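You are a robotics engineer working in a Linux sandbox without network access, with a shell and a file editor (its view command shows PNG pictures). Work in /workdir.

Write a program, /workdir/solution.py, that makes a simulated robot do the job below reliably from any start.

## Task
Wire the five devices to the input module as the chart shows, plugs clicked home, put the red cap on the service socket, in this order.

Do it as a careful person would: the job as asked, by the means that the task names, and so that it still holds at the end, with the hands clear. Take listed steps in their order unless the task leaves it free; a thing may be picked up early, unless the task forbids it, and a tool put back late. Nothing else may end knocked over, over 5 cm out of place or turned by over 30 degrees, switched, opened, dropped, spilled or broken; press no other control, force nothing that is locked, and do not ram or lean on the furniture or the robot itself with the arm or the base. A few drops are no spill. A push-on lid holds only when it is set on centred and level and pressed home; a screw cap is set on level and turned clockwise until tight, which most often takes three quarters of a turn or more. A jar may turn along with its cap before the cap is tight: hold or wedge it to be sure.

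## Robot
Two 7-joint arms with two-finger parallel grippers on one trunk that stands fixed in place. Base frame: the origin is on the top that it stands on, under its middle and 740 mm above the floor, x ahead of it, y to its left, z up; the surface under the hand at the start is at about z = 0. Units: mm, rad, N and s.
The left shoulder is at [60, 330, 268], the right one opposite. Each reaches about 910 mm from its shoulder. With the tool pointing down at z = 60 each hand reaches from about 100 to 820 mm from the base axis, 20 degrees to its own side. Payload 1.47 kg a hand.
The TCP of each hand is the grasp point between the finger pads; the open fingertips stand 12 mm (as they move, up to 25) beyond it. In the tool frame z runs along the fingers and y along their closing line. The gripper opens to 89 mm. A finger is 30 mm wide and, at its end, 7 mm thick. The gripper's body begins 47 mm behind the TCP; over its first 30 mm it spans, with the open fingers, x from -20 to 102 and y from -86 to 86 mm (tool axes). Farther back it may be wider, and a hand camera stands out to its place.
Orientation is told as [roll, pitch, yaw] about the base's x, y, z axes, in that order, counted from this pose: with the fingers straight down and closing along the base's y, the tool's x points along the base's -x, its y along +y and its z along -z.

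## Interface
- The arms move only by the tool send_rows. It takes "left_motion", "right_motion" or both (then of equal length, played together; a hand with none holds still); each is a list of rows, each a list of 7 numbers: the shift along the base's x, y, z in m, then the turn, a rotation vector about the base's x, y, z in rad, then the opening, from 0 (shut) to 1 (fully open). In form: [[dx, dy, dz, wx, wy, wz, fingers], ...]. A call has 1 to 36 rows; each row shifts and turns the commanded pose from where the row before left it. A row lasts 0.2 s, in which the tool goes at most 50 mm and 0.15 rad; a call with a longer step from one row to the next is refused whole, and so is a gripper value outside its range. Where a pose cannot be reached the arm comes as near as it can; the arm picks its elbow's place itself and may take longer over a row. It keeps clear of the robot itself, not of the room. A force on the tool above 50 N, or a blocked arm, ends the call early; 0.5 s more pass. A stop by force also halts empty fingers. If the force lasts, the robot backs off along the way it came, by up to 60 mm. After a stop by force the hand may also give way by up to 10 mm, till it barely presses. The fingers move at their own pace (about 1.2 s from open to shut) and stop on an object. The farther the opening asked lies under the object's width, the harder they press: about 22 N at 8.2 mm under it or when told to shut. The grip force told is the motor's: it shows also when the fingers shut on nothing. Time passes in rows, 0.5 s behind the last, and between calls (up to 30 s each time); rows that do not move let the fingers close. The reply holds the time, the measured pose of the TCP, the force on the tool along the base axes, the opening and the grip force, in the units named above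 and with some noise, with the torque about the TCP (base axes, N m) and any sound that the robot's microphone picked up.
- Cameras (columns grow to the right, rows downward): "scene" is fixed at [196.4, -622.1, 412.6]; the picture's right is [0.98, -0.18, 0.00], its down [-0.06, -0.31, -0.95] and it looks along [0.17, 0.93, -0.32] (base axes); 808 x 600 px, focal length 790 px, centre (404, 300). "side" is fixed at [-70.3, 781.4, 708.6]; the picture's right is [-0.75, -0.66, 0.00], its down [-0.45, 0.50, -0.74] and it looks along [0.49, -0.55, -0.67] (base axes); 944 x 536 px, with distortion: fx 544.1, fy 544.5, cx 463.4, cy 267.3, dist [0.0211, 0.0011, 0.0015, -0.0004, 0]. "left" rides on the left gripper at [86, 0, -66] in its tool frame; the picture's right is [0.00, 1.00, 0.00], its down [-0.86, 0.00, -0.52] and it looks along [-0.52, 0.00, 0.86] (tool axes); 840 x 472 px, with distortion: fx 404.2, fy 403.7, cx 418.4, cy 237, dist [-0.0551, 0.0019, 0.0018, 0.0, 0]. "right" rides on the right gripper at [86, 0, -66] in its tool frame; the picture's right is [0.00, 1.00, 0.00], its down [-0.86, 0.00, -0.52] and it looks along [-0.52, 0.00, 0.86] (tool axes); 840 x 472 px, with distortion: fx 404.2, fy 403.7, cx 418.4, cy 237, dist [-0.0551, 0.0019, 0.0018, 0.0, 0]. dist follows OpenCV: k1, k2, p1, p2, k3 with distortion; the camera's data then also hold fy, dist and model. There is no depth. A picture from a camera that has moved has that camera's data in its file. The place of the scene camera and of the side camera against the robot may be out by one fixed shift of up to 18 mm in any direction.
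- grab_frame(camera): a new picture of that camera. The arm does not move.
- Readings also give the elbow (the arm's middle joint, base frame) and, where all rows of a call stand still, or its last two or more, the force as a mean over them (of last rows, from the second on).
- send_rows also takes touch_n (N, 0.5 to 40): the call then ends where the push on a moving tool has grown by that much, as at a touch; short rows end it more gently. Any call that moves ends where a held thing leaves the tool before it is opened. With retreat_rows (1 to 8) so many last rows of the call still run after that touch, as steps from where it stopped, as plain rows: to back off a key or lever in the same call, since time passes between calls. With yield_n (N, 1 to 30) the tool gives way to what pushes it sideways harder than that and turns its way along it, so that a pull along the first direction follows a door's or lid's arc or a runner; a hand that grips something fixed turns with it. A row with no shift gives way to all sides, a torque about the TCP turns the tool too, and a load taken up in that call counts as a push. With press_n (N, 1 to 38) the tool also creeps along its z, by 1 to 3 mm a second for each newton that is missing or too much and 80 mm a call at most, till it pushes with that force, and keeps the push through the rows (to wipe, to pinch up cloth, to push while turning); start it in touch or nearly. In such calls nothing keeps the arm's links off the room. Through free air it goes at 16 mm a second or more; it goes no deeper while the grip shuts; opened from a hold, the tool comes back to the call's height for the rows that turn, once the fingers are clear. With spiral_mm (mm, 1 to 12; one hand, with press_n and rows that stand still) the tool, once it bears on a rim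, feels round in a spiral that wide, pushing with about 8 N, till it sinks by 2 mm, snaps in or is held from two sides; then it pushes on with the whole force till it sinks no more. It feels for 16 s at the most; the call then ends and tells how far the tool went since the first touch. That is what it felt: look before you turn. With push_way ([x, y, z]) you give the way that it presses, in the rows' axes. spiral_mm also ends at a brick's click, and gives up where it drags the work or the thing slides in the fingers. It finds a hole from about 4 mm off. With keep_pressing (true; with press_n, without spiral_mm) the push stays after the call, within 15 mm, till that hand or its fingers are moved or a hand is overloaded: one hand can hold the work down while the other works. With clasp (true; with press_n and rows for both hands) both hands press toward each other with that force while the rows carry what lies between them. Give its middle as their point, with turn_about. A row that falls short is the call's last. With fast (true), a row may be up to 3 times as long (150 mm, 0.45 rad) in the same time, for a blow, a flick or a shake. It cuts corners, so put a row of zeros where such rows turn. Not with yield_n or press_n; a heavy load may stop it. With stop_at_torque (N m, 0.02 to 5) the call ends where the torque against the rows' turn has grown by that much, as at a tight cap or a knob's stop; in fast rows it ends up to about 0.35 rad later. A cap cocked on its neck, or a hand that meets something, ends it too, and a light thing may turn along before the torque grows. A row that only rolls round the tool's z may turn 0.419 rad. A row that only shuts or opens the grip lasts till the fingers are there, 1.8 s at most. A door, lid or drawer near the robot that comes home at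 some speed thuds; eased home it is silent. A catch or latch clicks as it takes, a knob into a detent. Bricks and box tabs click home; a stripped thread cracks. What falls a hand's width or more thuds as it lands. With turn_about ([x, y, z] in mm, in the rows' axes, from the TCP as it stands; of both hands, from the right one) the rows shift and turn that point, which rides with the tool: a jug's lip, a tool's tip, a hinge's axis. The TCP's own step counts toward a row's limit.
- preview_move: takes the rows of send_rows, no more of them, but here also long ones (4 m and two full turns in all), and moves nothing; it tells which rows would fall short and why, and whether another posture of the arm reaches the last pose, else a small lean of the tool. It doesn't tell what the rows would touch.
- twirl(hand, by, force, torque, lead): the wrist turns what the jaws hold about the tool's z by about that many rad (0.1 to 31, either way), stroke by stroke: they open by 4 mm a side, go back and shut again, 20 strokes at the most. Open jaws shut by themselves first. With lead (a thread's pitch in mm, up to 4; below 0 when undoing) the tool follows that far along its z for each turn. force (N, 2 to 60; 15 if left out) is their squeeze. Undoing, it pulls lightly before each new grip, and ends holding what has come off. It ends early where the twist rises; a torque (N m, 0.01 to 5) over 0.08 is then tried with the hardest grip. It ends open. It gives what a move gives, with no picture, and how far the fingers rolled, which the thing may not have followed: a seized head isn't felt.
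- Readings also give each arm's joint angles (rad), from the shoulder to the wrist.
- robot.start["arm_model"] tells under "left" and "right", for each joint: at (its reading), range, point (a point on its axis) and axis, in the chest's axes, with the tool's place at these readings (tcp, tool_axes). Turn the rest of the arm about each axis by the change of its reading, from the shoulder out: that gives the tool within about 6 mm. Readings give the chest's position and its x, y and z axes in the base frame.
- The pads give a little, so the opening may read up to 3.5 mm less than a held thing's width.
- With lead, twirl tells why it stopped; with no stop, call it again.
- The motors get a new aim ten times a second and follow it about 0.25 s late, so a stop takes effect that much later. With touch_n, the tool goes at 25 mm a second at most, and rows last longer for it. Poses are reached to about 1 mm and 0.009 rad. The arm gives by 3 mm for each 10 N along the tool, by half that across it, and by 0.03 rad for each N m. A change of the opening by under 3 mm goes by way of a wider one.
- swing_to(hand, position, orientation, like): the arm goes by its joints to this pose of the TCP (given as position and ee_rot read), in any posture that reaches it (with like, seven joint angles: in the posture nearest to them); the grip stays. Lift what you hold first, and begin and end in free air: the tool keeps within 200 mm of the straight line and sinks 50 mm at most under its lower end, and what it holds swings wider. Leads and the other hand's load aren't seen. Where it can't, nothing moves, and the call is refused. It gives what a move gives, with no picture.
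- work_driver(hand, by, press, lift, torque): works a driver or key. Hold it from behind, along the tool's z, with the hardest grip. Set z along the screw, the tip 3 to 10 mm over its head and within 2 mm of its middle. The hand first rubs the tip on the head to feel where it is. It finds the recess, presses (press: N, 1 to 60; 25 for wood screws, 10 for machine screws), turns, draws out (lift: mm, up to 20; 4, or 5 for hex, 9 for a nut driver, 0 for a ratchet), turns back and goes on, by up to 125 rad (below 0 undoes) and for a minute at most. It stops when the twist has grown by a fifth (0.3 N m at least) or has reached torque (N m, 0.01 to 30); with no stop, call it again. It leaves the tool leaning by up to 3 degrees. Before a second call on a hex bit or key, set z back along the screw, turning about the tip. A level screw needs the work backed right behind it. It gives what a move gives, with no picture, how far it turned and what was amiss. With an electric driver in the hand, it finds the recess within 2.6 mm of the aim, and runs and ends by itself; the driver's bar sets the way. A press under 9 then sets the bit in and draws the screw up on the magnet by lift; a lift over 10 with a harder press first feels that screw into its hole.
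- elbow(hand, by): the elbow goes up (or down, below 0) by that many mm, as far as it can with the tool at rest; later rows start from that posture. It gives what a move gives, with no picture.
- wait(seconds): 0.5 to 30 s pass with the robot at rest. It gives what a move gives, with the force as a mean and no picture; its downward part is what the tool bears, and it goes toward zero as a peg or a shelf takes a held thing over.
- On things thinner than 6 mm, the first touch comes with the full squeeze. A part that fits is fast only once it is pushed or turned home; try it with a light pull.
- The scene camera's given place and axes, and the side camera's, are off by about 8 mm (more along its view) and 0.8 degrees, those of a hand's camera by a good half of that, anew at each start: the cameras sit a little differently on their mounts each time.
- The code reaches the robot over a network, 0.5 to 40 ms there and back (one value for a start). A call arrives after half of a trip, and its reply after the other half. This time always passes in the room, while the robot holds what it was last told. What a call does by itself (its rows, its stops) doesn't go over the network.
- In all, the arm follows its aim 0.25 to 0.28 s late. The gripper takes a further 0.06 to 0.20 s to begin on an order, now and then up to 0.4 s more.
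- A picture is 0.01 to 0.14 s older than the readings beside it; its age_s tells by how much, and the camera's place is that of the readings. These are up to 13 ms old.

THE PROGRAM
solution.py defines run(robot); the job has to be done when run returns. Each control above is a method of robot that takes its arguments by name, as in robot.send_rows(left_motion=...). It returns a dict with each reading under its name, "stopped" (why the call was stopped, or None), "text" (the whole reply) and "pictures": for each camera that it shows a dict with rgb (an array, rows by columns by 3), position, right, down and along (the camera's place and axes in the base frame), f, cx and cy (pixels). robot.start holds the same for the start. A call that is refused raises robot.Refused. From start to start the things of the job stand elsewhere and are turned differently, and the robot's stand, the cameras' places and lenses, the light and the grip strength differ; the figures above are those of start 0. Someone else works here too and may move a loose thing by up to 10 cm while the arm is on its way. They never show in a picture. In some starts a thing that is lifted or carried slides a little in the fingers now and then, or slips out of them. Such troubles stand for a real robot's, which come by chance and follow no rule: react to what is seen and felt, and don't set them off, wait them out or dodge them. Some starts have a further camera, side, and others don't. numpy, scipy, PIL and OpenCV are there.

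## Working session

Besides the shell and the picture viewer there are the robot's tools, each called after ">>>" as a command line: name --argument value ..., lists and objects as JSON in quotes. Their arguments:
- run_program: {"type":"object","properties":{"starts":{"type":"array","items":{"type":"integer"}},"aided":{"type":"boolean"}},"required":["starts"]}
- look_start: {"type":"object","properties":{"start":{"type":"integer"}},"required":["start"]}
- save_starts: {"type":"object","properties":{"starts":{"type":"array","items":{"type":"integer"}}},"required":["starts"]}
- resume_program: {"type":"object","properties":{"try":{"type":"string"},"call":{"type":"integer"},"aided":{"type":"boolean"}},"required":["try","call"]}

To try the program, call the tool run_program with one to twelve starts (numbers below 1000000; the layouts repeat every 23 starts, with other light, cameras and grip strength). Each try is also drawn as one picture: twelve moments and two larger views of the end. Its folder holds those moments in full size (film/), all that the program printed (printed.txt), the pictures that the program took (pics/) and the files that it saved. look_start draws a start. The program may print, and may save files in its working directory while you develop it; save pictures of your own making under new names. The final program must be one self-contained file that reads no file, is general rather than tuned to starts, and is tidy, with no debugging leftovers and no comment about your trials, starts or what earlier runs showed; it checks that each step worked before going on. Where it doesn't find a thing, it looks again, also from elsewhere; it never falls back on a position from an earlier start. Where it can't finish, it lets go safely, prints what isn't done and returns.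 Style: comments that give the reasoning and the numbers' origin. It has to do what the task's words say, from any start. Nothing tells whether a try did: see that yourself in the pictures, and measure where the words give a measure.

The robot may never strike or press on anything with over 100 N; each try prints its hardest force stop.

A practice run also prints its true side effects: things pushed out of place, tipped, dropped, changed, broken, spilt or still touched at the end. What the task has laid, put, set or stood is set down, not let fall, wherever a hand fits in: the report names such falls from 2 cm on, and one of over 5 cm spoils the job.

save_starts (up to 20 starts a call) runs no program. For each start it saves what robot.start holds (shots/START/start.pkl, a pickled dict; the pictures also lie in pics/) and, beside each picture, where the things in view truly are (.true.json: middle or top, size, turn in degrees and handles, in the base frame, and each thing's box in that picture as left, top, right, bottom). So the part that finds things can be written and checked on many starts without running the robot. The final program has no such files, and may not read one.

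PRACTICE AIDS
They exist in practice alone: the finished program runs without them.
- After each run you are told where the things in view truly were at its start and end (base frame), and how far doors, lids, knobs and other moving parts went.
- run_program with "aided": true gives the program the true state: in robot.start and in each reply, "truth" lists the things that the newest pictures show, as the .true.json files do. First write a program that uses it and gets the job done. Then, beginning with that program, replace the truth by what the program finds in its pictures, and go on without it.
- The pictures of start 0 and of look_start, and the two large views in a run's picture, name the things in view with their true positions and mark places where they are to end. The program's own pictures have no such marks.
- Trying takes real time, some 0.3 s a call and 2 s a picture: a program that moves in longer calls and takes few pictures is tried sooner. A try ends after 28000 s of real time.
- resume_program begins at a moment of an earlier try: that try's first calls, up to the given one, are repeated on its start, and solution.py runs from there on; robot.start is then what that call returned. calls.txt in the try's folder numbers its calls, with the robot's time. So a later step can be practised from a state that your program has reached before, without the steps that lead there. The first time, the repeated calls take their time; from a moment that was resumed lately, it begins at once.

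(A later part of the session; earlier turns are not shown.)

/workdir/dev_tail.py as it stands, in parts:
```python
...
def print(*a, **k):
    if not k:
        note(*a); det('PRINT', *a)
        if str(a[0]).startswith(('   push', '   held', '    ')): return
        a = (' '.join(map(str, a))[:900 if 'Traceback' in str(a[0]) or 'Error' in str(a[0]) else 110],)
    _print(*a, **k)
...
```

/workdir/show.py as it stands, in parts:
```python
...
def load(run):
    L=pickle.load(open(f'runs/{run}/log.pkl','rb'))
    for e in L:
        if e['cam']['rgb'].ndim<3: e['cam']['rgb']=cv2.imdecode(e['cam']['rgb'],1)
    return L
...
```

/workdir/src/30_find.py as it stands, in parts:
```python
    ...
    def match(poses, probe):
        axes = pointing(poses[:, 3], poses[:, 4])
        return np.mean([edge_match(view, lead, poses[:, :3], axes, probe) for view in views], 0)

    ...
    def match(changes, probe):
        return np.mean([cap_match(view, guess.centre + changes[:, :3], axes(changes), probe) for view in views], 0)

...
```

```bash
cd /workdir && for s in 29 33 41 44 24; do echo "== $s"; cut -c1-150 runs/023_start$s/sum.txt | grep -v -e '^[0-9]*s #[0-9]* [lr][io] [a-z]* [A-Z0-9]* ([^)]*) *$'; done; sed -i "s#runs/0\[12\]\[0578\]_start\*#runs/02[3-9]_start*#g" t_app.py; python3 t_app.py
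```

```text
== 29
stock 10 [] (-150,-420,8 h0 p90 s0.91)
   cost 2.0 gap 20.0 (-14,0,21 h-180 p10 s0.00)
267s #39 li purple X3 (-65,-33,8 h-44 p-2 s0.99)  ora40
302s #43 li black X4 (-91,-135,7 h4 p-1 s0.94)  ora12
370s #51 ri black CAMERA (-82,-220,7 h-28 p-1 s0.90)  blu50
The plug in CAMERA is not quite home.
460s #65 PRESS CAMERA (-18,-270,47 h1 p6 s0.63)
   cost 1.6 gap 25.0 (-6,-0,18 h180 p10 s0.00)
The plug in PORTE is not quite home.
504s #74 PRESS PORTE (-19,-350,47 h-0 p0 s0.72)
   cost 17.3 gap 25.0 (-6,-0,18 h180 p10 s0.00)
545s #83 ri cap (-150,-420,10 h0 p90 s0.94) t-0 h-45 cost 1.0
clicked True
All ten plugs are home and the cap is on.
== 33
stock 10 [('yel', 205, {'pur': 24}), ('yel', 117, {'pur': 22}), ('ora', -67, {'bla': 138}), ('pur', 189, {'bla': 68}), ('bla', -125, {'ora': 54})] (-9
75s #18 ri cap (-95,-296,9 h0 p90 s0.91) t-12 h-0 cost 0.6
   cap left (-50,-425,8 h0 p90 s0.00) t-25 h0
142s #25 ri orange X2 (-114,19,8 h38 p-1 s0.98)  bla90
Setback: stopped in row 8 (right hand): the held thing left the tool; the commanded pose is now the measured one.
187s #30 li purple CAPTEUR (-49,189,8 h-11 p-1 s0.99) STAGE 
   lay (-80,200,8 h0 p0 s0.00)
288s #41 ri blue PORTE (-57,-330,8 h-38 p-2 s0.99) STAGE 
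   lay (-80,-350,8 h0 p0 s0.00)
331s #46 ri blue PORTE (-52,-295,8 h-31 p-2 s0.99) HOOKED 
365s #50 ri orange X2 (-102,27,8 h47 p-2 s0.98)  bla60
Setback: stopped in row 8 (left hand): the held thing left the tool; the commanded pose is now the measured one.
511s #69 ri black CAMERA (-135,-206,8 h-46 p-2 s0.81)  blu-4
   DRAW worth 8.6 -> (-172,-157,8 h-46 p-2 s0.81) 
544s #71 ri black CAMERA (-175,-161,7 h-53 p-1 s0.95) HOOKED 
579s #75 ri yellow X1 (-161,95,8 h-60 p-1 s0.93)  pur2
   cost 5.3 gap 25.0 (-13,-0,24 h-180 p17 s0.00)
665s #91 ri cap (-52,-425,8 h0 p90 s0.91) t-0 h15 cost 0.3
clicked True
All ten plugs are home and the cap is on.
== 41
stock 10 [('ora', 17, {'pur': 162}), ('bla', -114, {'ora': 116})] (5,-407,8 h0 p90 s0.89)
180s #30 ri orange VOYANT (-82,-81,8 h-28 p-1 s0.98)  pur61
217s #34 ri black X4 (-98,-114,8 h-5 p-1 s0.94)  ora25
280s #42 ri black CAMERA (-102,-202,7 h-27 p-1 s0.95)  blu20
   cost 3.4 gap 25.0 (-5,0,20 h180 p-24 s0.00)
   lay (-80,290,8 h0 p0 s0.00)
Setback: stopped in row 8 (left hand): the held thing left the tool; the commanded pose is now the measured one.
495s #70 ro cap (5,-406,8 h0 p90 s0.95) t12 h60 cost 2.2
   cap left (-20,-440,8 h0 p90 s0.00) t12 h0
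530s #73 ri cap (-21,-439,8 h0 p90 s0.92) t-0 h-0 cost 0.2
clicked True
All ten plugs are home and the cap is on.
== 44
stock 10 [] (-34,-300,8 h0 p90 s0.93)
69s #18 ri cap (-35,-300,8 h0 p90 s0.93) t25 h-0 cost 4.5
   cap left (-20,-425,8 h0 p90 s0.00) t12 h0
272s #41 li orange X2 (-64,21,8 h25 p-3 s0.97)  pur11
   cost 2.9 gap 20.0 (-3,0,17 h180 p3 s0.00)
   cost 3.4 gap 20.0 (-10,-0,19 h-180 p10 s0.00)
   held (-50,2,48 h-1 p14 s0.62) nose moved [-0.9  0.7 10.1]
   push plug_in no snap [-44.2  -0.1  65.4]
   push plug_in no snap [-44.7   3.3  58.5]
   lay (-80,-15,8 h0 p0 s0.00)
Setback: the plug does not go into X3.
385s #50 li black X4 (-107,-123,7 h-1 p-1 s0.89)  ora6
   cost 2.1 gap 20.0 (-3,-0,20 h-180 p10 s0.00)
456s #58 ri black CAMERA (-103,-212,8 h-29 p-2 s0.94)  blu26
486s #62 ri purple X3 (-99,-37,9 h-51 p-7 s0.92) HOOKED 
536s #72 ri cap (-21,-427,8 h0 p90 s0.95) t-0 h-0 cost 0.1
clicked True
All ten plugs are home and the cap is on.
== 24
stock 10 [('pur', 153, {'ora': 82}), ('pur', 66, {'ora': 66})] (-20,-444,8 h0 p90 s0.95)
140s #25 ri black CAMERA (-147,-114,8 h-31 p-3 s0.95) HOOKED 
   cost 3.1 gap 20.0 (-6,0,18 h180 p10 s0.00)
253s #37 li purple X3 (-55,65,8 h7 p-2 s0.98)  ora22
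   cost 3.4 gap 20.0 (-3,0,17 h180 p3 s0.00)
360s #51 li purple CAPTEUR (-78,152,9 h23 p-2 s0.99)  yel88
The plug in CAMERA is not quite home.
438s #65 PRESS CAMERA (-18,-270,48 h1 p7 s0.67)
479s #74 ri cap (-19,-444,8 h0 p90 s0.96) t-0 h-0 cost 0.3
clicked True
All ten plugs are home and the cap is on.
102 before [-0.05 -0.05 -0.16] [0.86 0.78 0.71] approach [-0.07 -0.01 -0.23] [0.57 0.5  0.52] corr [np.float64(0.04), np.float64(-0.01), np.float64(0.13)]
0 0.8 70 fail 1 went>10 0.01 time 4.2
0.8 1.3 26 fail 1 went>10 0.08 time 4.7
1.3 1.8 6 fail 0 went>10 0.17 time 4.0
1.8 2.4 0 fail 0 went>10 nan time nan
2.4 9 0 fail 0 went>10 nan time nan
went [[ 6.8   7.3   7.8   8.2   8.99 12.5 ]
 [-0.5  -0.1   0.1   0.3   0.6   5.1 ]
 [-0.19  0.5   0.8   1.    1.3   5.5 ]]
big: went [11.68 -0.28  1.98] e [ 0.18  0.2  -0.72] small [7.62 0.16 0.73] [-0.08 -0.02 -0.21]
endx [-44.1  -29.69 -25.9  -24.9  -24.   -21.75 -20.01 -18.3 ]
[1.33 1.33 1.35 1.36 1.39 1.4  1.46 1.49 1.51 1.58 1.64 1.88] [-1.  -0.8 -0.8 -0.8 -0.7 -0.6 -0.6 -0.6]/workdir/t_app.py:19: RuntimeWarning: Mean of empty slice.
  k=(lat>=a)&(lat<b);print(a,b,k.sum(),'fail',sum(not r[5] for r,q in zip(rows,k) if q),'went>10',(w[k,0]>10).mean().round(2),'time',T[k].mean().round(1))
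numpy/_core/_methods.py:144: RuntimeWarning: invalid value encountered in scalar divide
  ret = ret.dtype.type(ret / rcount)
```

View /workdir/runs/023_start33/film.png

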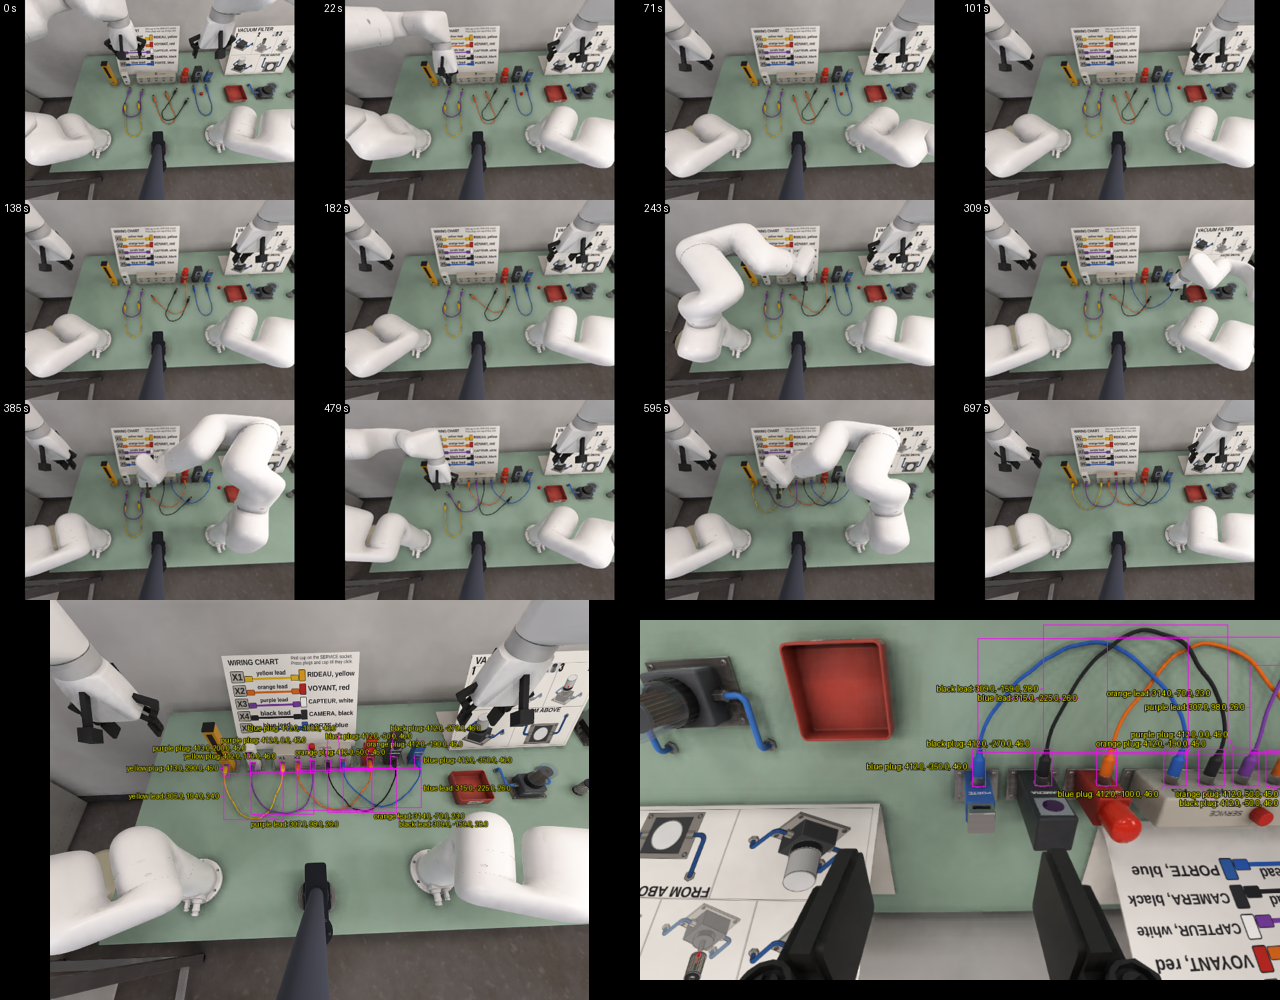

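```bash
cd /workdir && cat > t_nq.py <<'E'
import glob,re,pickle,os,numpy as np
SY={"RIDEAU": 290, "CAPTEUR": 200, "X1": 100, "X2": 50, "X3": 0, "X4": -50, "X5": -100,"VOYANT": -190, "CAMERA": -270, "PORTE": -350}
for f in sorted(glob.glob('runs/0*_start*/detail.txt')):
    L=open(f).read().split('\n')
    if not any('not quite home' in l or ('heard' in l and 'pop' in l) for l in L): continue
    d=os.path.dirname(f)
    if not os.path.exists(d+'/log.pkl'): continue
    log=pickle.load(open(d+'/log.pkl','rb'))
    pic=0;out=[]
    for l in L:
        m=re.match(r'   pic (\d+)',l)
        if m: pic=int(m[1])
        if 'heard' in l and 'pop' in l: out.append('POP@'+l.split()[1])
        m=re.match(r'PRINT The plug in (\w+) is not quite',l)
        if m:
            e=log[pic];Y=e['cal'][7]+SY[m[1]]
            c=[t for k in (pic,pic-1) for t in log[k]['truth'] if 'plug' in str(t.get('name',t.get('what','')))]
            best=min(c,key=lambda t:np.linalg.norm(np.array(t['middle'])-(412,Y,45)),default=None)
            out.append(f"{m[1]}:{best and best['middle']}")
    print(d[5:],out)
E
python3 t_nq.py; grep -h seating runs/023_start*/detail.txt | python3 -c "
import sys,collections,numpy as np
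d=collections.defaultdict(list)
for l in sys.stdin:
    _,s,v=l.split(); d[s].append(float(v))
for s in d: print(s,len(d[s]),np.percentile(d[s],[0,5,50,95,100]))"
```

```text
013_start10 ['POP@248.9', 'POP@606.8', 'POP@1053.2']
X4 106 [-3.  -1.5  0.   1.   1. ]
CAMERA 47 [-1.5  -1.35  0.    1.5   1.5 ]
PORTE 48 [-2.  -1.   0.   1.   1.5]
X5 64 [-3.    -0.925  0.     0.925  1.   ]
VOYANT 89 [-2.5 -1.5  0.   0.5  0.5]
X2 81 [-2.5 -1.   0.   0.5  1. ]
X3 85 [-1.5 -1.   0.   0.5  1. ]
CAPTEUR 49 [-1.5 -0.8  0.   0.5  0.5]
X1 57 [-2.  -1.1  0.   0.5  0.5]
RIDEAU 31 [-1.5 -1.  -0.5  0.5  0.5]Traceback (most recent call last):
  File "/workdir/t_nq.py", line 18, in <module>
    best=min(c,key=lambda t:np.linalg.norm(np.array(t['middle'])-(412,Y,45)),default=None)
  File "/workdir/t_nq.py", line 18, in <lambda>
    best=min(c,key=lambda t:np.linalg.norm(np.array(t['middle'])-(412,Y,45)),default=None)
                                                    ~^^^^^^^^^^
KeyError: 'middle'
```

```bash
cd /workdir && python3 - <<'E'
import pickle
log=pickle.load(open('runs/023_start29/log.pkl','rb'))
print(log[62]['truth'][:3])
E
```

```text
[{'name': 'yellow lead', 'centre': [305.0, 294.0, 24.0], 'corners': [[265.0, 244.0, 14.0], [386.0, 200.0, 44.0], [386.0, 391.0, 47.0], [268.0, 339.0, 7.0]], 'top_z': 47.0}, {'name': 'yellow plug', 'centre': [412.0, 391.0, 46.0], 'size': [16.0, 16.0, 57.0], 'yaw': -90.0, 'tilt': 88, 'foot_top_z': [34.0, 58.0]}, {'name': 'yellow plug', 'centre': [412.0, 200.0, 44.0], 'size': [16.0, 16.0, 57.0], 'yaw': -90.0, 'tilt': 91, 'foot_top_z': [35.0, 53.0]}]
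```

```bash
cd /workdir && sed -i "s/\['middle'\]/['centre']/g" t_nq.py && python3 t_nq.py
```

```text
013_start10 ['POP@248.9', 'POP@606.8', 'POP@1053.2']
018_start15 ['X3:[411.0, 101.0, 43.0]']
018_start9 ['POP@516.7', 'PORTE:[411.0, -169.0, 45.0]', 'X5:[412.0, 50.0, 46.0]']
020_start6 ['POP@362.5', 'POP@708.1', 'PORTE:[410.0, -249.0, 46.0]', 'X5:[412.0, 50.0, 45.0]', 'POP@789.9', 'CAMERA:[410.0, -249.0, 45.0]', 'POP@1369.4', 'X4:[412.0, 49.0, 45.0]']
021_start20 ['POP@+=']
021_start22 ['POP@+=']
023_start24 ['CAMERA:[412.0, -170.0, 45.0]']
023_start29 ['CAMERA:[412.0, -170.0, 45.0]', 'PORTE:[412.0, -250.0, 46.0]']
```

```bash
cd /workdir && cat runs/018_start15/sum.txt | cut -c1-140; grep -n -A28 'PRINT The plug in X3' runs/018_start15/detail.txt | grep -v -e loose -e 'pic ' | cut -c1-260 | tail -18; grep -n -B3 -A6 'carry_out.*X3' runs/018_start15/detail.txt | head -1;  grep -n 'seating X3' runs/018_start15/detail.txt
```

```text
stock 10 [('pur', 80, {'yel': 160})] (-184,-418,7 h0 p90 s0.90)
110s #20 li blue PORTE (-163,-352,8 h-19 p-2 s0.99)  
149s #24 li orange VOYANT (-65,-80,9 h-6 p-4 s0.98)  
186s #28 li black X4 (-88,-122,8 h-16 p-2 s0.95)  ora86
220s #32 li orange X2 (-43,7,8 h26 p-0 s0.97) STAGE 
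   lay (-80,20,8 h0 p0 s0.00)
251s #35 li purple X3 (-55,80,8 h9 p-1 s0.97)  
297s #41 li yellow X1 (-140,112,8 h47 p-2 s0.98)  
331s #45 li yellow RIDEAU (-189,205,8 h56 p-2 s0.98)  
   cost 3.3 gap 25.0 (-6,0,20 h180 p-23 s0.00)
   lay (-80,290,8 h0 p0 s0.00)
361s #48 li yellow RIDEAU (-78,292,8 h33 p-3 s0.98)  
405s #54 li purple CAPTEUR (-69,167,8 h27 p-3 s0.99)  yel51
438s #58 li orange X2 (-80,21,8 h25 p-1 s0.79)  pur-15
   cost 3.6 gap 25.0 (-6,-0,20 h-180 p10 s0.00)
Setback: something is in the fingers' way to the orange plug.
459s #61 li blue X5 (-121,-252,9 h28 p-2 s0.99)  
490s #65 li orange X2 (-83,30,8 h32 p-1 s0.82)  pur-9
   cost 3.6 gap 25.0 (-3,0,17 h180 p3 s0.00)
Setback: something is in the fingers' way to the orange plug.
517s #68 ri orange X2 (-83,32,8 h34 p-1 s0.86)  pur-7
   cost 4.6 gap 25.0 (-14,-0,21 h-180 p10 s0.00)
Setback: something is in the fingers' way to the orange plug.
541s #71 ri black CAMERA (-106,-212,7 h-34 p-2 s0.92)  blu23 ora44
574s #75 ri orange X2 (-95,5,12 h65 p8 s0.95) HOOKED bla156
The plug in X3 is not quite home.
stock 1 [('pur', 0, {'ora': 62})] (-25,-426,7 h0 p90 s0.90)
655s #91 li purple X3 (-19,1,43 h-1 p3 s0.85)  ora62
   push carry_out no snap [-25.5   0.8  60.6]
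clicked True
All ten plugs are home and the cap is on.
606-   posture right ('inward',) 631.4 [0.93, -1.01, -0.63, 2.31, -0.53, 1.72, -2.67]
607->> scan_half 
608-   r 633.1 [-129.4 -351.2  234.3] e [ 0.6 -1.2 -0.7] f [-0.2 -0.1 -0.3] o 0.0  
610-   r 634.8 [-130.5 -230.   234.9] e [-0.5 -0.  -0.1] f [ 0.8 -0.4 -0.6] o 0.0  
612-   r 636.4 [-129.9 -108.4  233.8] e [ 0.1  1.6 -1.2] f [-0.2  0.   0.2] o 0.0  
614-   r 639.6 [ -95.7 -477.5  329.2] e [ 2.9  2.4 -0.3] f [ 0.5 -0.1 -0.1] o 0.0  
615-   posture left ('inward',) 619.5 [0.96, -1.02, -0.65, 2.3, -0.54, 1.73, -2.66]
616->> scan_half 
617-   l 641.3 [-128.6  249.1  234.3] e [ 1.4 -0.9 -0.7] f [-0.2  0.1  0.4] o 0.1  
619-   l 642.9 [-129.2  129.8  233.3] e [ 0.8 -0.2 -1.7] f [-0.1 -0.2 -0.4] o 0.1  
621-   l 644.6 [-130.1   13.   236.5] e [-0.1  3.   1.5] f [-0.6 -0.5 -0.3] o 0.1  
623-   seating CAMERA -0.5
624-   seating CAPTEUR -1.0
625-   seating PORTE 0.0
626-   seating RIDEAU 0.0
627-   seating VOYANT -0.5
628-   seating X1 -0.5
629-   seating X2 -0.5
198-   seating X4 0.0
227:   seating X3 -0.5
240:   seating X3 -0.5
274:   seating X3 0.0
314:   seating X3 -0.5
345:   seating X3 0.0
359:   seating X3 -0.5
392:   seating X3 -0.5
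417:   seating X3 2.0
450:   seating X3 1.5
478:   seating X3 1.5
504:   seating X3 1.5
539:   seating X3 1.0
574:   seating X3 1.0
588:   seating X3 1.0
600:   seating X3 1.5
680:   seating X3 0.5
694:   seating X3 0.5
706:   seating X3 0.0
```

>>> run_program --starts '[28,30,31,34,35,36,37,38,39,40,42]' --aided true

```text
start 28: the program ran to its end; ended at 624 s after 356 calls; force stops 0; side effects: none; picture: runs/024_start28/film.png
truly, at the start (base frame, mm): yellow lead middle [218.0, 411.0, 3.0]; yellow plug middle [342.0, 401.0, 8.0], turned -115.0 degrees; yellow plug middle [305.0, 322.0, 8.0], turned -115.0 degrees; orange lead middle [242.0, 26.0, 3.0]; orange plug middle [339.0, 106.0, 8.0], turned -71.0 degrees; orange plug middle [367.0, 22.0, 8.0], turned -71.0 degrees; purple lead middle [230.0, 250.0, 3.0]; purple plug middle [353.0, 272.0, 8.0], turned -100.0 degrees; purple plug middle [337.0, 186.0, 8.0], turned -100.0 degrees; black lead middle [252.0, -92.0, 3.0]; black plug middle [364.0, -37.0, 8.0], turned -84.0 degrees; black plug middle [373.0, -124.0, 8.0], turned -84.0 degrees; blue lead middle [165.0, -203.0, 3.0]; blue plug middle [282.0, -162.0, 8.0], turned -91.0 degrees; blue plug middle [280.0, -250.0, 8.0], turned -91.0 degrees; service socket middle [452.0, 100.0, 90.0], turned -90.0 degrees
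truly, at the end (base frame, mm): yellow lead middle [305.0, 294.0, 23.0]; yellow plug middle [413.0, 390.0, 45.0], turned -90.0 degrees; yellow plug middle [412.0, 200.0, 45.0], turned -90.0 degrees; orange lead middle [314.0, 29.0, 24.0]; orange plug middle [412.0, 150.0, 46.0], turned -89.0 degrees; orange plug middle [412.0, -90.0, 46.0], turned -90.0 degrees; purple lead middle [307.0, 199.0, 24.0]; purple plug middle [412.0, 300.0, 45.0], turned -90.0 degrees; purple plug middle [412.0, 100.0, 46.0], turned -90.0 degrees; black lead middle [310.0, -62.0, 26.0]; black plug middle [412.0, 50.0, 46.0], turned -90.0 degrees; black plug middle [412.0, -171.0, 46.0], turned -89.0 degrees; blue lead middle [316.0, -125.0, 26.0]; blue plug middle [412.0, 0.0, 46.0], turned -89.0 degrees; blue plug middle [412.0, -250.0, 45.0], turned -90.0 degrees; service socket middle [452.0, 100.0, 90.0], turned -90.0 degrees
Setback: stopped in row 9 (left hand): the held thing left the tool; the commanded pose is now the measured on
Setback: stopped in row 8 (left hand): the held thing left the tool; the commanded pose is now the measured on
All ten plugs are home and the cap is on.
cpu 153 MB 311 min 20

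start 30: the program ran to its end; ended at 847 s after 496 calls; force stops 0; side effects: none; picture: runs/024_start30/film.png
truly, at the start (base frame, mm): yellow lead middle [193.0, 214.0, 4.0]; yellow plug middle [294.0, 287.0, 8.0], turned -74.0 degrees; yellow plug middle [317.0, 203.0, 8.0], turned -75.0 degrees; orange lead middle [205.0, -25.0, 3.0]; orange plug middle [326.0, 7.0, 8.0], turned -96.0 degrees; orange plug middle [317.0, -81.0, 8.0], turned -96.0 degrees; purple lead middle [231.0, 142.0, 4.0]; purple plug middle [355.0, 148.0, 8.0], turned -108.0 degrees; purple plug middle [328.0, 64.0, 8.0], turned -109.0 degrees; black lead middle [206.0, -187.0, 3.0]; black plug middle [320.0, -137.0, 8.0], turned -87.0 degrees; black plug middle [325.0, -224.0, 8.0], turned -87.0 degrees; blue lead middle [228.0, -316.0, 3.0]; blue plug middle [346.0, -277.0, 8.0], turned -93.0 degrees; blue plug middle [342.0, -365.0, 8.0], turned -93.0 degrees; service socket middle [452.0, 0.0, 90.0], turned -90.0 degrees
truly, at the end (base frame, mm): yellow lead middle [305.0, 193.0, 25.0]; yellow plug middle [410.0, 289.0, 46.0], turned -88.0 degrees; yellow plug middle [412.0, 100.0, 46.0], turned -90.0 degrees; orange lead middle [313.0, -70.0, 25.0]; orange plug middle [412.0, 50.0, 46.0], turned -90.0 degrees; orange plug middle [412.0, -190.0, 46.0], turned -90.0 degrees; purple lead middle [308.0, 104.0, 24.0]; purple plug middle [412.0, 200.0, 45.0], turned -90.0 degrees; purple plug middle [412.0, 0.0, 45.0], turned -91.0 degrees; black lead middle [310.0, -160.0, 24.0]; black plug middle [412.0, -50.0, 46.0], turned -90.0 degrees; black plug middle [412.0, -270.0, 46.0], turned -90.0 degrees; blue lead middle [314.0, -226.0, 30.0]; blue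 plug middle [412.0, -100.0, 46.0], turned -89.0 degrees; blue plug middle [412.0, -350.0, 46.0], turned -90.0 degrees; service socket middle [452.0, 0.0, 90.0], turned -90.0 degrees
Setback: stopped in row 7 (left hand): the held thing left the tool; the commanded pose is now the measured on
Setback: stopped in row 9 (left hand): the held thing left the tool; the commanded pose is now the measured on
All ten plugs are home and the cap is on.
cpu 191 MB 315 min 27

start 31: the program ran to its end; ended at 776 s after 427 calls; force stops 0; side effects: none; picture: runs/024_start31/film.png
truly, at the start (base frame, mm): yellow lead middle [240.0, 460.0, 3.0]; yellow plug middle [316.0, 559.0, 8.0], turned -58.0 degrees; yellow plug middle [362.0, 484.0, 8.0], turned -58.0 degrees; orange lead middle [237.0, 220.0, 3.0]; orange plug middle [349.0, 263.0, 8.0], turned -90.0 degrees; orange plug middle [359.0, 177.0, 8.0], turned -95.0 degrees; purple lead middle [258.0, 334.0, 3.0]; purple plug middle [369.0, 392.0, 8.0], turned -83.0 degrees; purple plug middle [379.0, 304.0, 8.0], turned -83.0 degrees; black lead middle [222.0, 196.0, 4.0]; black plug middle [361.0, 216.0, 8.0], turned -100.0 degrees; black plug middle [310.0, 129.0, 8.0], turned -93.0 degrees; blue lead middle [139.0, 21.0, 3.0]; blue plug middle [263.0, 6.0, 8.0], turned -117.0 degrees; blue plug middle [223.0, -72.0, 8.0], turned -117.0 degrees; service socket middle [452.0, 250.0, 90.0], turned -90.0 degrees
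truly, at the end (base frame, mm): yellow lead middle [305.0, 443.0, 24.0]; yellow plug middle [413.0, 540.0, 45.0], turned -90.0 degrees; yellow plug middle [412.0, 350.0, 46.0], turned -90.0 degrees; orange lead middle [312.0, 181.0, 28.0]; orange plug middle [413.0, 300.0, 45.0], turned -89.0 degrees; orange plug middle [412.0, 60.0, 45.0], turned -90.0 degrees; purple lead middle [307.0, 349.0, 24.0]; purple plug middle [412.0, 450.0, 46.0], turned -90.0 degrees; purple plug middle [412.0, 250.0, 46.0], turned -90.0 degrees; black lead middle [310.0, 91.0, 24.0]; black plug middle [412.0, 201.0, 45.0], turned -92.0 degrees; black plug middle [412.0, -20.0, 46.0], turned -90.0 degrees; blue lead middle [317.0, 24.0, 24.0]; blue plug middle [412.0, 150.0, 45.0], turned -90.0 degrees; blue plug middle [412.0, -100.0, 46.0], turned -90.0 degrees; service socket middle [452.0, 250.0, 90.0], turned -90.0 degrees
Setback: the fingers missed the orange cable.
The plug in RIDEAU is not quite home.
The plug in X2 is not quite home.
The plug in CAPTEUR is not quite home.
All ten plugs are home and the cap is on.
cpu 167 MB 310 min 23

start 34: the program ran to its end; ended at 527 s after 301 calls; force stops 0; side effects: none; picture: runs/024_start34/film.png
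truly, at the start (base frame, mm): yellow lead middle [250.0, 512.0, 4.0]; yellow plug middle [357.0, 578.0, 8.0], turned -74.0 degrees; yellow plug middle [370.0, 506.0, 8.0], turned -77.0 degrees; orange lead middle [213.0, 223.0, 5.0]; orange plug middle [327.0, 274.0, 8.0], turned -85.0 degrees; orange plug middle [333.0, 188.0, 8.0], turned -88.0 degrees; purple lead middle [263.0, 448.0, 4.0]; purple plug middle [382.0, 441.0, 8.0], turned -116.0 degrees; purple plug middle [359.0, 360.0, 8.0], turned -114.0 degrees; black lead middle [245.0, 139.0, 3.0]; black plug middle [369.0, 128.0, 8.0], turned -116.0 degrees; black plug middle [331.0, 49.0, 8.0], turned -116.0 degrees; blue lead middle [207.0, -91.0, 3.0]; blue plug middle [302.0, -10.0, 8.0], turned -70.0 degrees; blue plug middle [332.0, -93.0, 8.0], turned -70.0 degrees; service socket middle [452.0, 250.0, 90.0], turned -90.0 degrees
truly, at the end (base frame, mm): yellow lead middle [305.0, 445.0, 23.0]; yellow plug middle [412.0, 540.0, 46.0], turned -90.0 degrees; yellow plug middle [413.0, 350.0, 45.0], turned -90.0 degrees; orange lead middle [313.0, 180.0, 25.0]; orange plug middle [413.0, 300.0, 45.0], turned -90.0 degrees; orange plug middle [412.0, 60.0, 45.0], turned -90.0 degrees; purple lead middle [306.0, 351.0, 26.0]; purple plug middle [413.0, 450.0, 45.0], turned -90.0 degrees; purple plug middle [412.0, 250.0, 46.0], turned -91.0 degrees; black lead middle [310.0, 91.0, 24.0]; black plug middle [412.0, 200.0, 46.0], turned -90.0 degrees; black plug middle [412.0, -20.0, 45.0], turned -90.0 degrees; blue lead middle [315.0, 24.0, 29.0]; blue plug middle [412.0, 150.0, 46.0], turned -90.0 degrees; blue plug middle [412.0, -100.0, 45.0], turned -90.0 degrees; service socket middle [452.0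, 250.0, 90.0], turned -90.0 degrees
All ten plugs are home and the cap is on.
cpu 120 MB 312 min 17

start 35: the program ran to its end; ended at 592 s after 343 calls; force stops 0; side effects: none; picture: runs/024_start35/film.png
truly, at the start (base frame, mm): yellow lead middle [165.0, 124.0, 5.0]; yellow plug middle [274.0, 184.0, 8.0], turned -82.0 degrees; yellow plug middle [287.0, 97.0, 8.0], turned -82.0 degrees; orange lead middle [237.0, -70.0, 3.0]; orange plug middle [334.0, 8.0, 8.0], turned -72.0 degrees; orange plug middle [361.0, -76.0, 8.0], turned -72.0 degrees; purple lead middle [256.0, 85.0, 3.0]; purple plug middle [369.0, 138.0, 8.0], turned -86.0 degrees; purple plug middle [376.0, 50.0, 8.0], turned -85.0 degrees; black lead middle [255.0, -197.0, 3.0]; black plug middle [355.0, -123.0, 8.0], turned -74.0 degrees; black plug middle [379.0, -207.0, 8.0], turned -74.0 degrees; blue lead middle [248.0, -320.0, 3.0]; blue plug middle [361.0, -267.0, 8.0], turned -86.0 degrees; blue plug middle [368.0, -355.0, 8.0], turned -86.0 degrees; service socket middle [452.0, 0.0, 90.0], turned -90.0 degrees
truly, at the end (base frame, mm): yellow lead middle [305.0, 193.0, 24.0]; yellow plug middle [413.0, 290.0, 45.0], turned -90.0 degrees; yellow plug middle [412.0, 100.0, 46.0], turned -90.0 degrees; orange lead middle [313.0, -71.0, 28.0]; orange plug middle [412.0, 50.0, 46.0], turned -89.0 degrees; orange plug middle [412.0, -190.0, 46.0], turned -89.0 degrees; purple lead middle [307.0, 100.0, 25.0]; purple plug middle [412.0, 200.0, 45.0], turned -90.0 degrees; purple plug middle [412.0, 0.0, 46.0], turned -90.0 degrees; black lead middle [310.0, -160.0, 25.0]; black plug middle [412.0, -50.0, 46.0], turned -90.0 degrees; black plug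 middle [412.0, -270.0, 46.0], turned -90.0 degrees; blue lead middle [315.0, -226.0, 29.0]; blue plug middle [412.0, -100.0, 46.0], turned -89.0 degrees; blue plug middle [412.0, -350.0, 46.0], turned -90.0 degrees; service socket middle [452.0, 0.0, 90.0], turned -90.0 degrees
All ten plugs are home and the cap is on.
cpu 139 MB 317 min 20

start 36: the program ran to its end; ended at 526 s after 289 calls; force stops 0; side effects: none; picture: runs/024_start36/film.png
truly, at the start (base frame, mm): yellow lead middle [238.0, 367.0, 3.0]; yellow plug middle [347.0, 429.0, 8.0], turned -81.0 degrees; yellow plug middle [360.0, 342.0, 8.0], turned -81.0 degrees; orange lead middle [207.0, 110.0, 3.0]; orange plug middle [321.0, 161.0, 8.0], turned -87.0 degrees; orange plug middle [326.0, 73.0, 8.0], turned -87.0 degrees; purple lead middle [226.0, 227.0, 3.0]; purple plug middle [334.0, 290.0, 8.0], turned -81.0 degrees; purple plug middle [348.0, 203.0, 8.0], turned -81.0 degrees; black lead middle [204.0, 65.0, 4.0]; black plug middle [318.0, 115.0, 8.0], turned -87.0 degrees; black plug middle [323.0, 28.0, 8.0], turned -86.0 degrees; blue lead middle [215.0, -83.0, 3.0]; blue plug middle [334.0, -45.0, 8.0], turned -93.0 degrees; blue plug middle [330.0, -133.0, 8.0], turned -93.0 degrees; service socket middle [452.0, 150.0, 90.0], turned -90.0 degrees
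truly, at the end (base frame, mm): yellow lead middle [306.0, 344.0, 25.0]; yellow plug middle [412.0, 440.0, 46.0], turned -89.0 degrees; yellow plug middle [412.0, 250.0, 46.0], turned -90.0 degrees; orange lead middle [312.0, 80.0, 30.0]; orange plug middle [412.0, 200.0, 46.0], turned -90.0 degrees; orange plug middle [412.0, -40.0, 46.0], turned -90.0 degrees; purple lead middle [307.0, 250.0, 24.0]; purple plug middle [412.0, 350.0, 46.0], turned -89.0 degrees; purple plug middle [412.0, 150.0, 46.0], turned -90.0 degrees; black lead middle [310.0, -11.0, 25.0]; black plug middle [412.0, 100.0, 46.0], turned -90.0 degrees; black plug middle [412.0, -120.0, 46.0], turned -90.0 degrees; blue lead middle [316.0, -76.0, 25.0]; blue plug middle [412.0, 50.0, 46.0], turned -90.0 degrees; blue plug middle [412.0, -200.0, 45.0], turned -90.0 degrees; service socket middle [452.0, 150.0, 90.0], turned -90.0 degrees
All ten plugs are home and the cap is on.
cpu 123 MB 310 min 18

start 37: the program ran to its end; ended at 493 s after 270 calls; force stops 0; side effects: none; picture: runs/024_start37/film.png
truly, at the start (base frame, mm): yellow lead middle [208.0, 507.0, 3.0]; yellow plug middle [332.0, 489.0, 8.0], turned -119.0 degrees; yellow plug middle [289.0, 412.0, 8.0], turned -119.0 degrees; orange lead middle [216.0, 191.0, 3.0]; orange plug middle [340.0, 208.0, 8.0], turned -103.0 degrees; orange plug middle [320.0, 122.0, 8.0], turned -103.0 degrees; purple lead middle [246.0, 349.0, 3.0]; purple plug middle [369.0, 372.0, 8.0], turned -100.0 degrees; purple plug middle [353.0, 286.0, 8.0], turned -100.0 degrees; black lead middle [193.0, 59.0, 3.0]; black plug middle [318.0, 71.0, 8.0], turned -105.0 degrees; black plug middle [295.0, -14.0, 8.0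], turned -105.0 degrees; blue lead middle [212.0, -50.0, 3.0]; blue plug middle [335.0, -76.0, 8.0], turned -122.0 degrees; blue plug middle [288.0, -150.0, 8.0], turned -122.0 degrees; service socket middle [452.0, 200.0, 90.0], turned -90.0 degrees
truly, at the end (base frame, mm): yellow lead middle [306.0, 393.0, 25.0]; yellow plug middle [413.0, 490.0, 46.0], turned -89.0 degrees; yellow plug middle [412.0, 300.0, 46.0], turned -90.0 degrees; orange lead middle [313.0, 130.0, 27.0]; orange plug middle [413.0, 250.0, 45.0], turned -90.0 degrees; orange plug middle [412.0, 10.0, 46.0], turned -90.0 degrees; purple lead middle [306.0, 300.0, 27.0]; purple plug middle [412.0, 400.0, 46.0], turned -90.0 degrees; purple plug middle [412.0, 200.0, 46.0], turned -91.0 degrees; black lead middle [310.0, 40.0, 25.0]; black plug middle [412.0, 150.0, 46.0], turned -90.0 degrees; black plug middle [412.0, -70.0, 46.0], turned -90.0 degrees; blue lead middle [315.0, -25.0, 29.0]; blue plug middle [412.0, 100.0, 46.0], turned -89.0 degrees; blue plug middle [412.0, -150.0, 46.0], turned -90.0 degrees; service socket middle [452.0, 200.0, 90.0], turned -90.0 degrees
All ten plugs are home and the cap is on.
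cpu 113 MB 310 min 16

start 38: the program ran to its end; ended at 601 s after 335 calls; force stops 0; side effects: none; picture: runs/024_start38/film.png
truly, at the start (base frame, mm): yellow lead middle [160.0, 196.0, 5.0]; yellow plug middle [239.0, 293.0, 8.0], turned -60.0 degrees; yellow plug middle [283.0, 216.0, 8.0], turned -61.0 degrees; orange lead middle [254.0, 76.0, 3.0]; orange plug middle [375.0, 107.0, 8.0], turned -96.0 degrees; orange plug middle [365.0, 20.0, 8.0], turned -96.0 degrees; purple lead middle [252.0, 203.0, 3.0]; purple plug middle [360.0, 266.0, 8.0], turned -80.0 degrees; purple plug middle [375.0, 179.0, 8.0], turned -81.0 degrees; black lead middle [217.0, -32.0, 3.0]; black plug middle [342.0, -23.0, 8.0], turned -106.0 degrees; black plug middle [317.0, -107.0, 8.0], turned -106.0 degrees; blue lead middle [170.0, -175.0, 3.0]; blue plug middle [294.0, -169.0, 8.0], turned -108.0 degrees; blue plug middle [268.0, -252.0, 8.0], turned -108.0 degrees; service socket middle [452.0, 100.0, 90.0], turned -90.0 degrees
truly, at the end (base frame, mm): yellow lead middle [305.0, 294.0, 25.0]; yellow plug middle [412.0, 390.0, 46.0], turned -90.0 degrees; yellow plug middle [412.0, 200.0, 46.0], turned -90.0 degrees; orange lead middle [312.0, 30.0, 29.0]; orange plug middle [412.0, 150.0, 46.0], turned -90.0 degrees; orange plug middle [412.0, -90.0, 45.0], turned -90.0 degrees; purple lead middle [307.0, 200.0, 24.0]; purple plug middle [412.0, 300.0, 46.0], turned -90.0 degrees; purple plug middle [412.0, 100.0, 46.0], turned -90.0 degrees; black lead middle [310.0, -60.0, 24.0]; black plug middle [412.0, 50.0, 45.0], turned -90.0 degrees; black plug middle [412.0, -170.0, 46.0], turned -90.0 degrees; blue lead middle [314.0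, -125.0, 31.0]; blue plug middle [412.0, 0.0, 46.0], turned -89.0 degrees; blue plug middle [412.0, -250.0, 46.0], turned -91.0 degrees; service socket middle [452.0, 100.0, 90.0], turned -90.0 degrees
All ten plugs are home and the cap is on.
cpu 143 MB 314 min 21

start 39: the program ran to its end; ended at 649 s after 396 calls; force stops 2, the hardest at 50 N; side effects: none; picture: runs/024_start39/film.png
truly, at the start (base frame, mm): yellow lead middle [246.0, 240.0, 3.0]; yellow plug middle [360.0, 291.0, 8.0], turned -87.0 degrees; yellow plug middle [366.0, 203.0, 8.0], turned -87.0 degrees; orange lead middle [254.0, 62.0, 3.0]; orange plug middle [366.0, 117.0, 8.0], turned -85.0 degrees; orange plug middle [375.0, 30.0, 8.0], turned -85.0 degrees; purple lead middle [198.0, 185.0, 5.0]; purple plug middle [312.0, 239.0, 8.0], turned -81.0 degrees; purple plug middle [317.0, 154.0, 8.0], turned -86.0 degrees; black lead middle [235.0, -109.0, 3.0]; black plug middle [327.0, -24.0, 8.0], turned -68.0 degrees; black plug middle [360.0, -105.0, 8.0], turned -68.0 degrees; blue lead middle [192.0, -175.0, 5.0]; blue plug middle [316.0, -171.0, 8.0], turned -107.0 degrees; blue plug middle [288.0, -255.0, 8.0], turned -110.0 degrees; service socket middle [452.0, 100.0, 90.0], turned -90.0 degrees
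truly, at the end (base frame, mm): yellow lead middle [305.0, 295.0, 23.0]; yellow plug middle [413.0, 390.0, 45.0], turned -90.0 degrees; yellow plug middle [413.0, 200.0, 45.0], turned -90.0 degrees; orange lead middle [313.0, 30.0, 26.0]; orange plug middle [412.0, 150.0, 46.0], turned -90.0 degrees; orange plug middle [412.0, -90.0, 45.0], turned -91.0 degrees; purple lead middle [305.0, 200.0, 28.0]; purple plug middle [413.0, 300.0, 45.0], turned -90.0 degrees; purple plug middle [412.0, 100.0, 45.0], turned -90.0 degrees; black lead middle [310.0, -60.0, 24.0]; black plug middle [412.0, 50.0, 46.0], turned -90.0 degrees; black plug middle [412.0, -170.0, 46.0], turned -90.0 degrees; blue lead middle [315.0, -126.0, 28.0]; blue plug middle [412.0, 0.0, 45.0], turned -90.0 degrees; blue plug middle [412.0, -250.0, 45.0], turned -90.0 degrees; service socket middle [452.0, 100.0, 90.0], turned -90.0 degrees
The plug in CAMERA is not quite home.
Setback: stopped in row 4 (right hand): the force on the tool passed its limit at 50 N (the readings are from 
All ten plugs are home and the cap is on.
cpu 151 MB 386 min 21

start 40: the program ran to its end; ended at 635 s after 347 calls; force stops 0; side effects: none; picture: runs/024_start40/film.png
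truly, at the start (base frame, mm): yellow lead middle [253.0, 369.0, 3.0]; yellow plug middle [338.0, 442.0, 8.0], turned -78.0 degrees; yellow plug middle [389.0, 365.0, 8.0], turned -77.0 degrees; orange lead middle [255.0, 220.0, 3.0]; orange plug middle [373.0, 259.0, 8.0], turned -92.0 degrees; orange plug middle [371.0, 171.0, 8.0], turned -93.0 degrees; purple lead middle [255.0, 356.0, 4.0]; purple plug middle [382.0, 399.0, 8.0], turned -87.0 degrees; purple plug middle [361.0, 309.0, 8.0], turned -86.0 degrees; black lead middle [239.0, 190.0, 6.0]; black plug middle [359.0, 225.0, 8.0], turned -92.0 degrees; black plug middle [354.0, 145.0, 8.0], turned -95.0 degrees; blue lead middle [244.0, 109.0, 3.0]; blue plug middle [364.0, 72.0, 8.0], turned -128.0 degrees; blue plug middle [310.0, 3.0, 8.0], turned -128.0 degrees; service socket middle [452.0, 250.0, 90.0], turned -90.0 degrees
truly, at the end (base frame, mm): yellow lead middle [306.0, 444.0, 24.0]; yellow plug middle [413.0, 540.0, 45.0], turned -90.0 degrees; yellow plug middle [412.0, 350.0, 46.0], turned -90.0 degrees; orange lead middle [313.0, 181.0, 26.0]; orange plug middle [412.0, 300.0, 46.0], turned -90.0 degrees; orange plug middle [412.0, 60.0, 45.0], turned -91.0 degrees; purple lead middle [306.0, 352.0, 25.0]; purple plug middle [413.0, 450.0, 45.0], turned -90.0 degrees; purple plug middle [412.0, 250.0, 46.0], turned -90.0 degrees; black lead middle [310.0, 91.0, 24.0]; black plug middle [412.0, 200.0, 45.0], turned -91.0 degrees; black plug middle [412.0, -20.0, 46.0], turned -90.0 degrees; blue lead middle [316.0, 23.0, 23.0]; blue plug middle [412.0, 149.0, 44.0], turned -89.0 degrees; blue plug middle [412.0, -100.0, 46.0], turned -90.0 degrees; service socket middle [452.0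, 250.0, 90.0], turned -90.0 degrees
Setback: stopped in row 8 (left hand): the held thing left the tool; the commanded pose is now the measured on
Setback: stopped in row 8 (left hand): the held thing left the tool; the commanded pose is now the measured on
All ten plugs are home and the cap is on.
cpu 139 MB 311 min 20

start 42: the program ran to its end; ended at 548 s after 309 calls; force stops 0; side effects: none; picture: runs/024_start42/film.png
truly, at the start (base frame, mm): yellow lead middle [248.0, 411.0, 3.0]; yellow plug middle [373.0, 410.0, 8.0], turned -111.0 degrees; yellow plug middle [340.0, 328.0, 8.0], turned -111.0 degrees; orange lead middle [222.0, 80.0, 3.0]; orange plug middle [338.0, 128.0, 8.0], turned -87.0 degrees; orange plug middle [340.0, 40.0, 8.0], turned -88.0 degrees; purple lead middle [240.0, 126.0, 4.0]; purple plug middle [353.0, 180.0, 8.0], turned -85.0 degrees; purple plug middle [361.0, 92.0, 8.0], turned -85.0 degrees; black lead middle [240.0, -32.0, 3.0]; black plug middle [364.0, -17.0, 8.0], turned -104.0 degrees; black plug middle [343.0, -103.0, 8.0], turned -104.0 degrees; blue lead middle [183.0, -168.0, 3.0]; blue plug middle [308.0, -169.0, 8.0], turned -111.0 degrees; blue plug middle [277.0, -251.0, 8.0], turned -111.0 degrees; service socket middle [452.0, 100.0, 90.0], turned -90.0 degrees
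truly, at the end (base frame, mm): yellow lead middle [305.0, 294.0, 25.0]; yellow plug middle [412.0, 390.0, 46.0], turned -88.0 degrees; yellow plug middle [412.0, 200.0, 46.0], turned -90.0 degrees; orange lead middle [313.0, 30.0, 27.0]; orange plug middle [412.0, 150.0, 46.0], turned -90.0 degrees; orange plug middle [412.0, -90.0, 46.0], turned -90.0 degrees; purple lead middle [307.0, 202.0, 24.0]; purple plug middle [412.0, 300.0, 46.0], turned -91.0 degrees; purple plug middle [412.0, 100.0, 45.0], turned -90.0 degrees; black lead middle [310.0, -61.0, 24.0]; black plug middle [412.0, 50.0, 46.0], turned -89.0 degrees; black plug middle [412.0, -170.0, 46.0], turned -90.0 degrees; blue lead middle [315.0, -126.0, 30.0]; blue plug middle [412.0, 0.0, 46.0], turned -89.0 degrees; blue plug middle [412.0, -250.0, 45.0], turned -90.0 degrees; service socket middle [452.0, 100.0, 90.0], turned -90.0 degrees
All ten plugs are home and the cap is on.
cpu 127 MB 313 min 18
```

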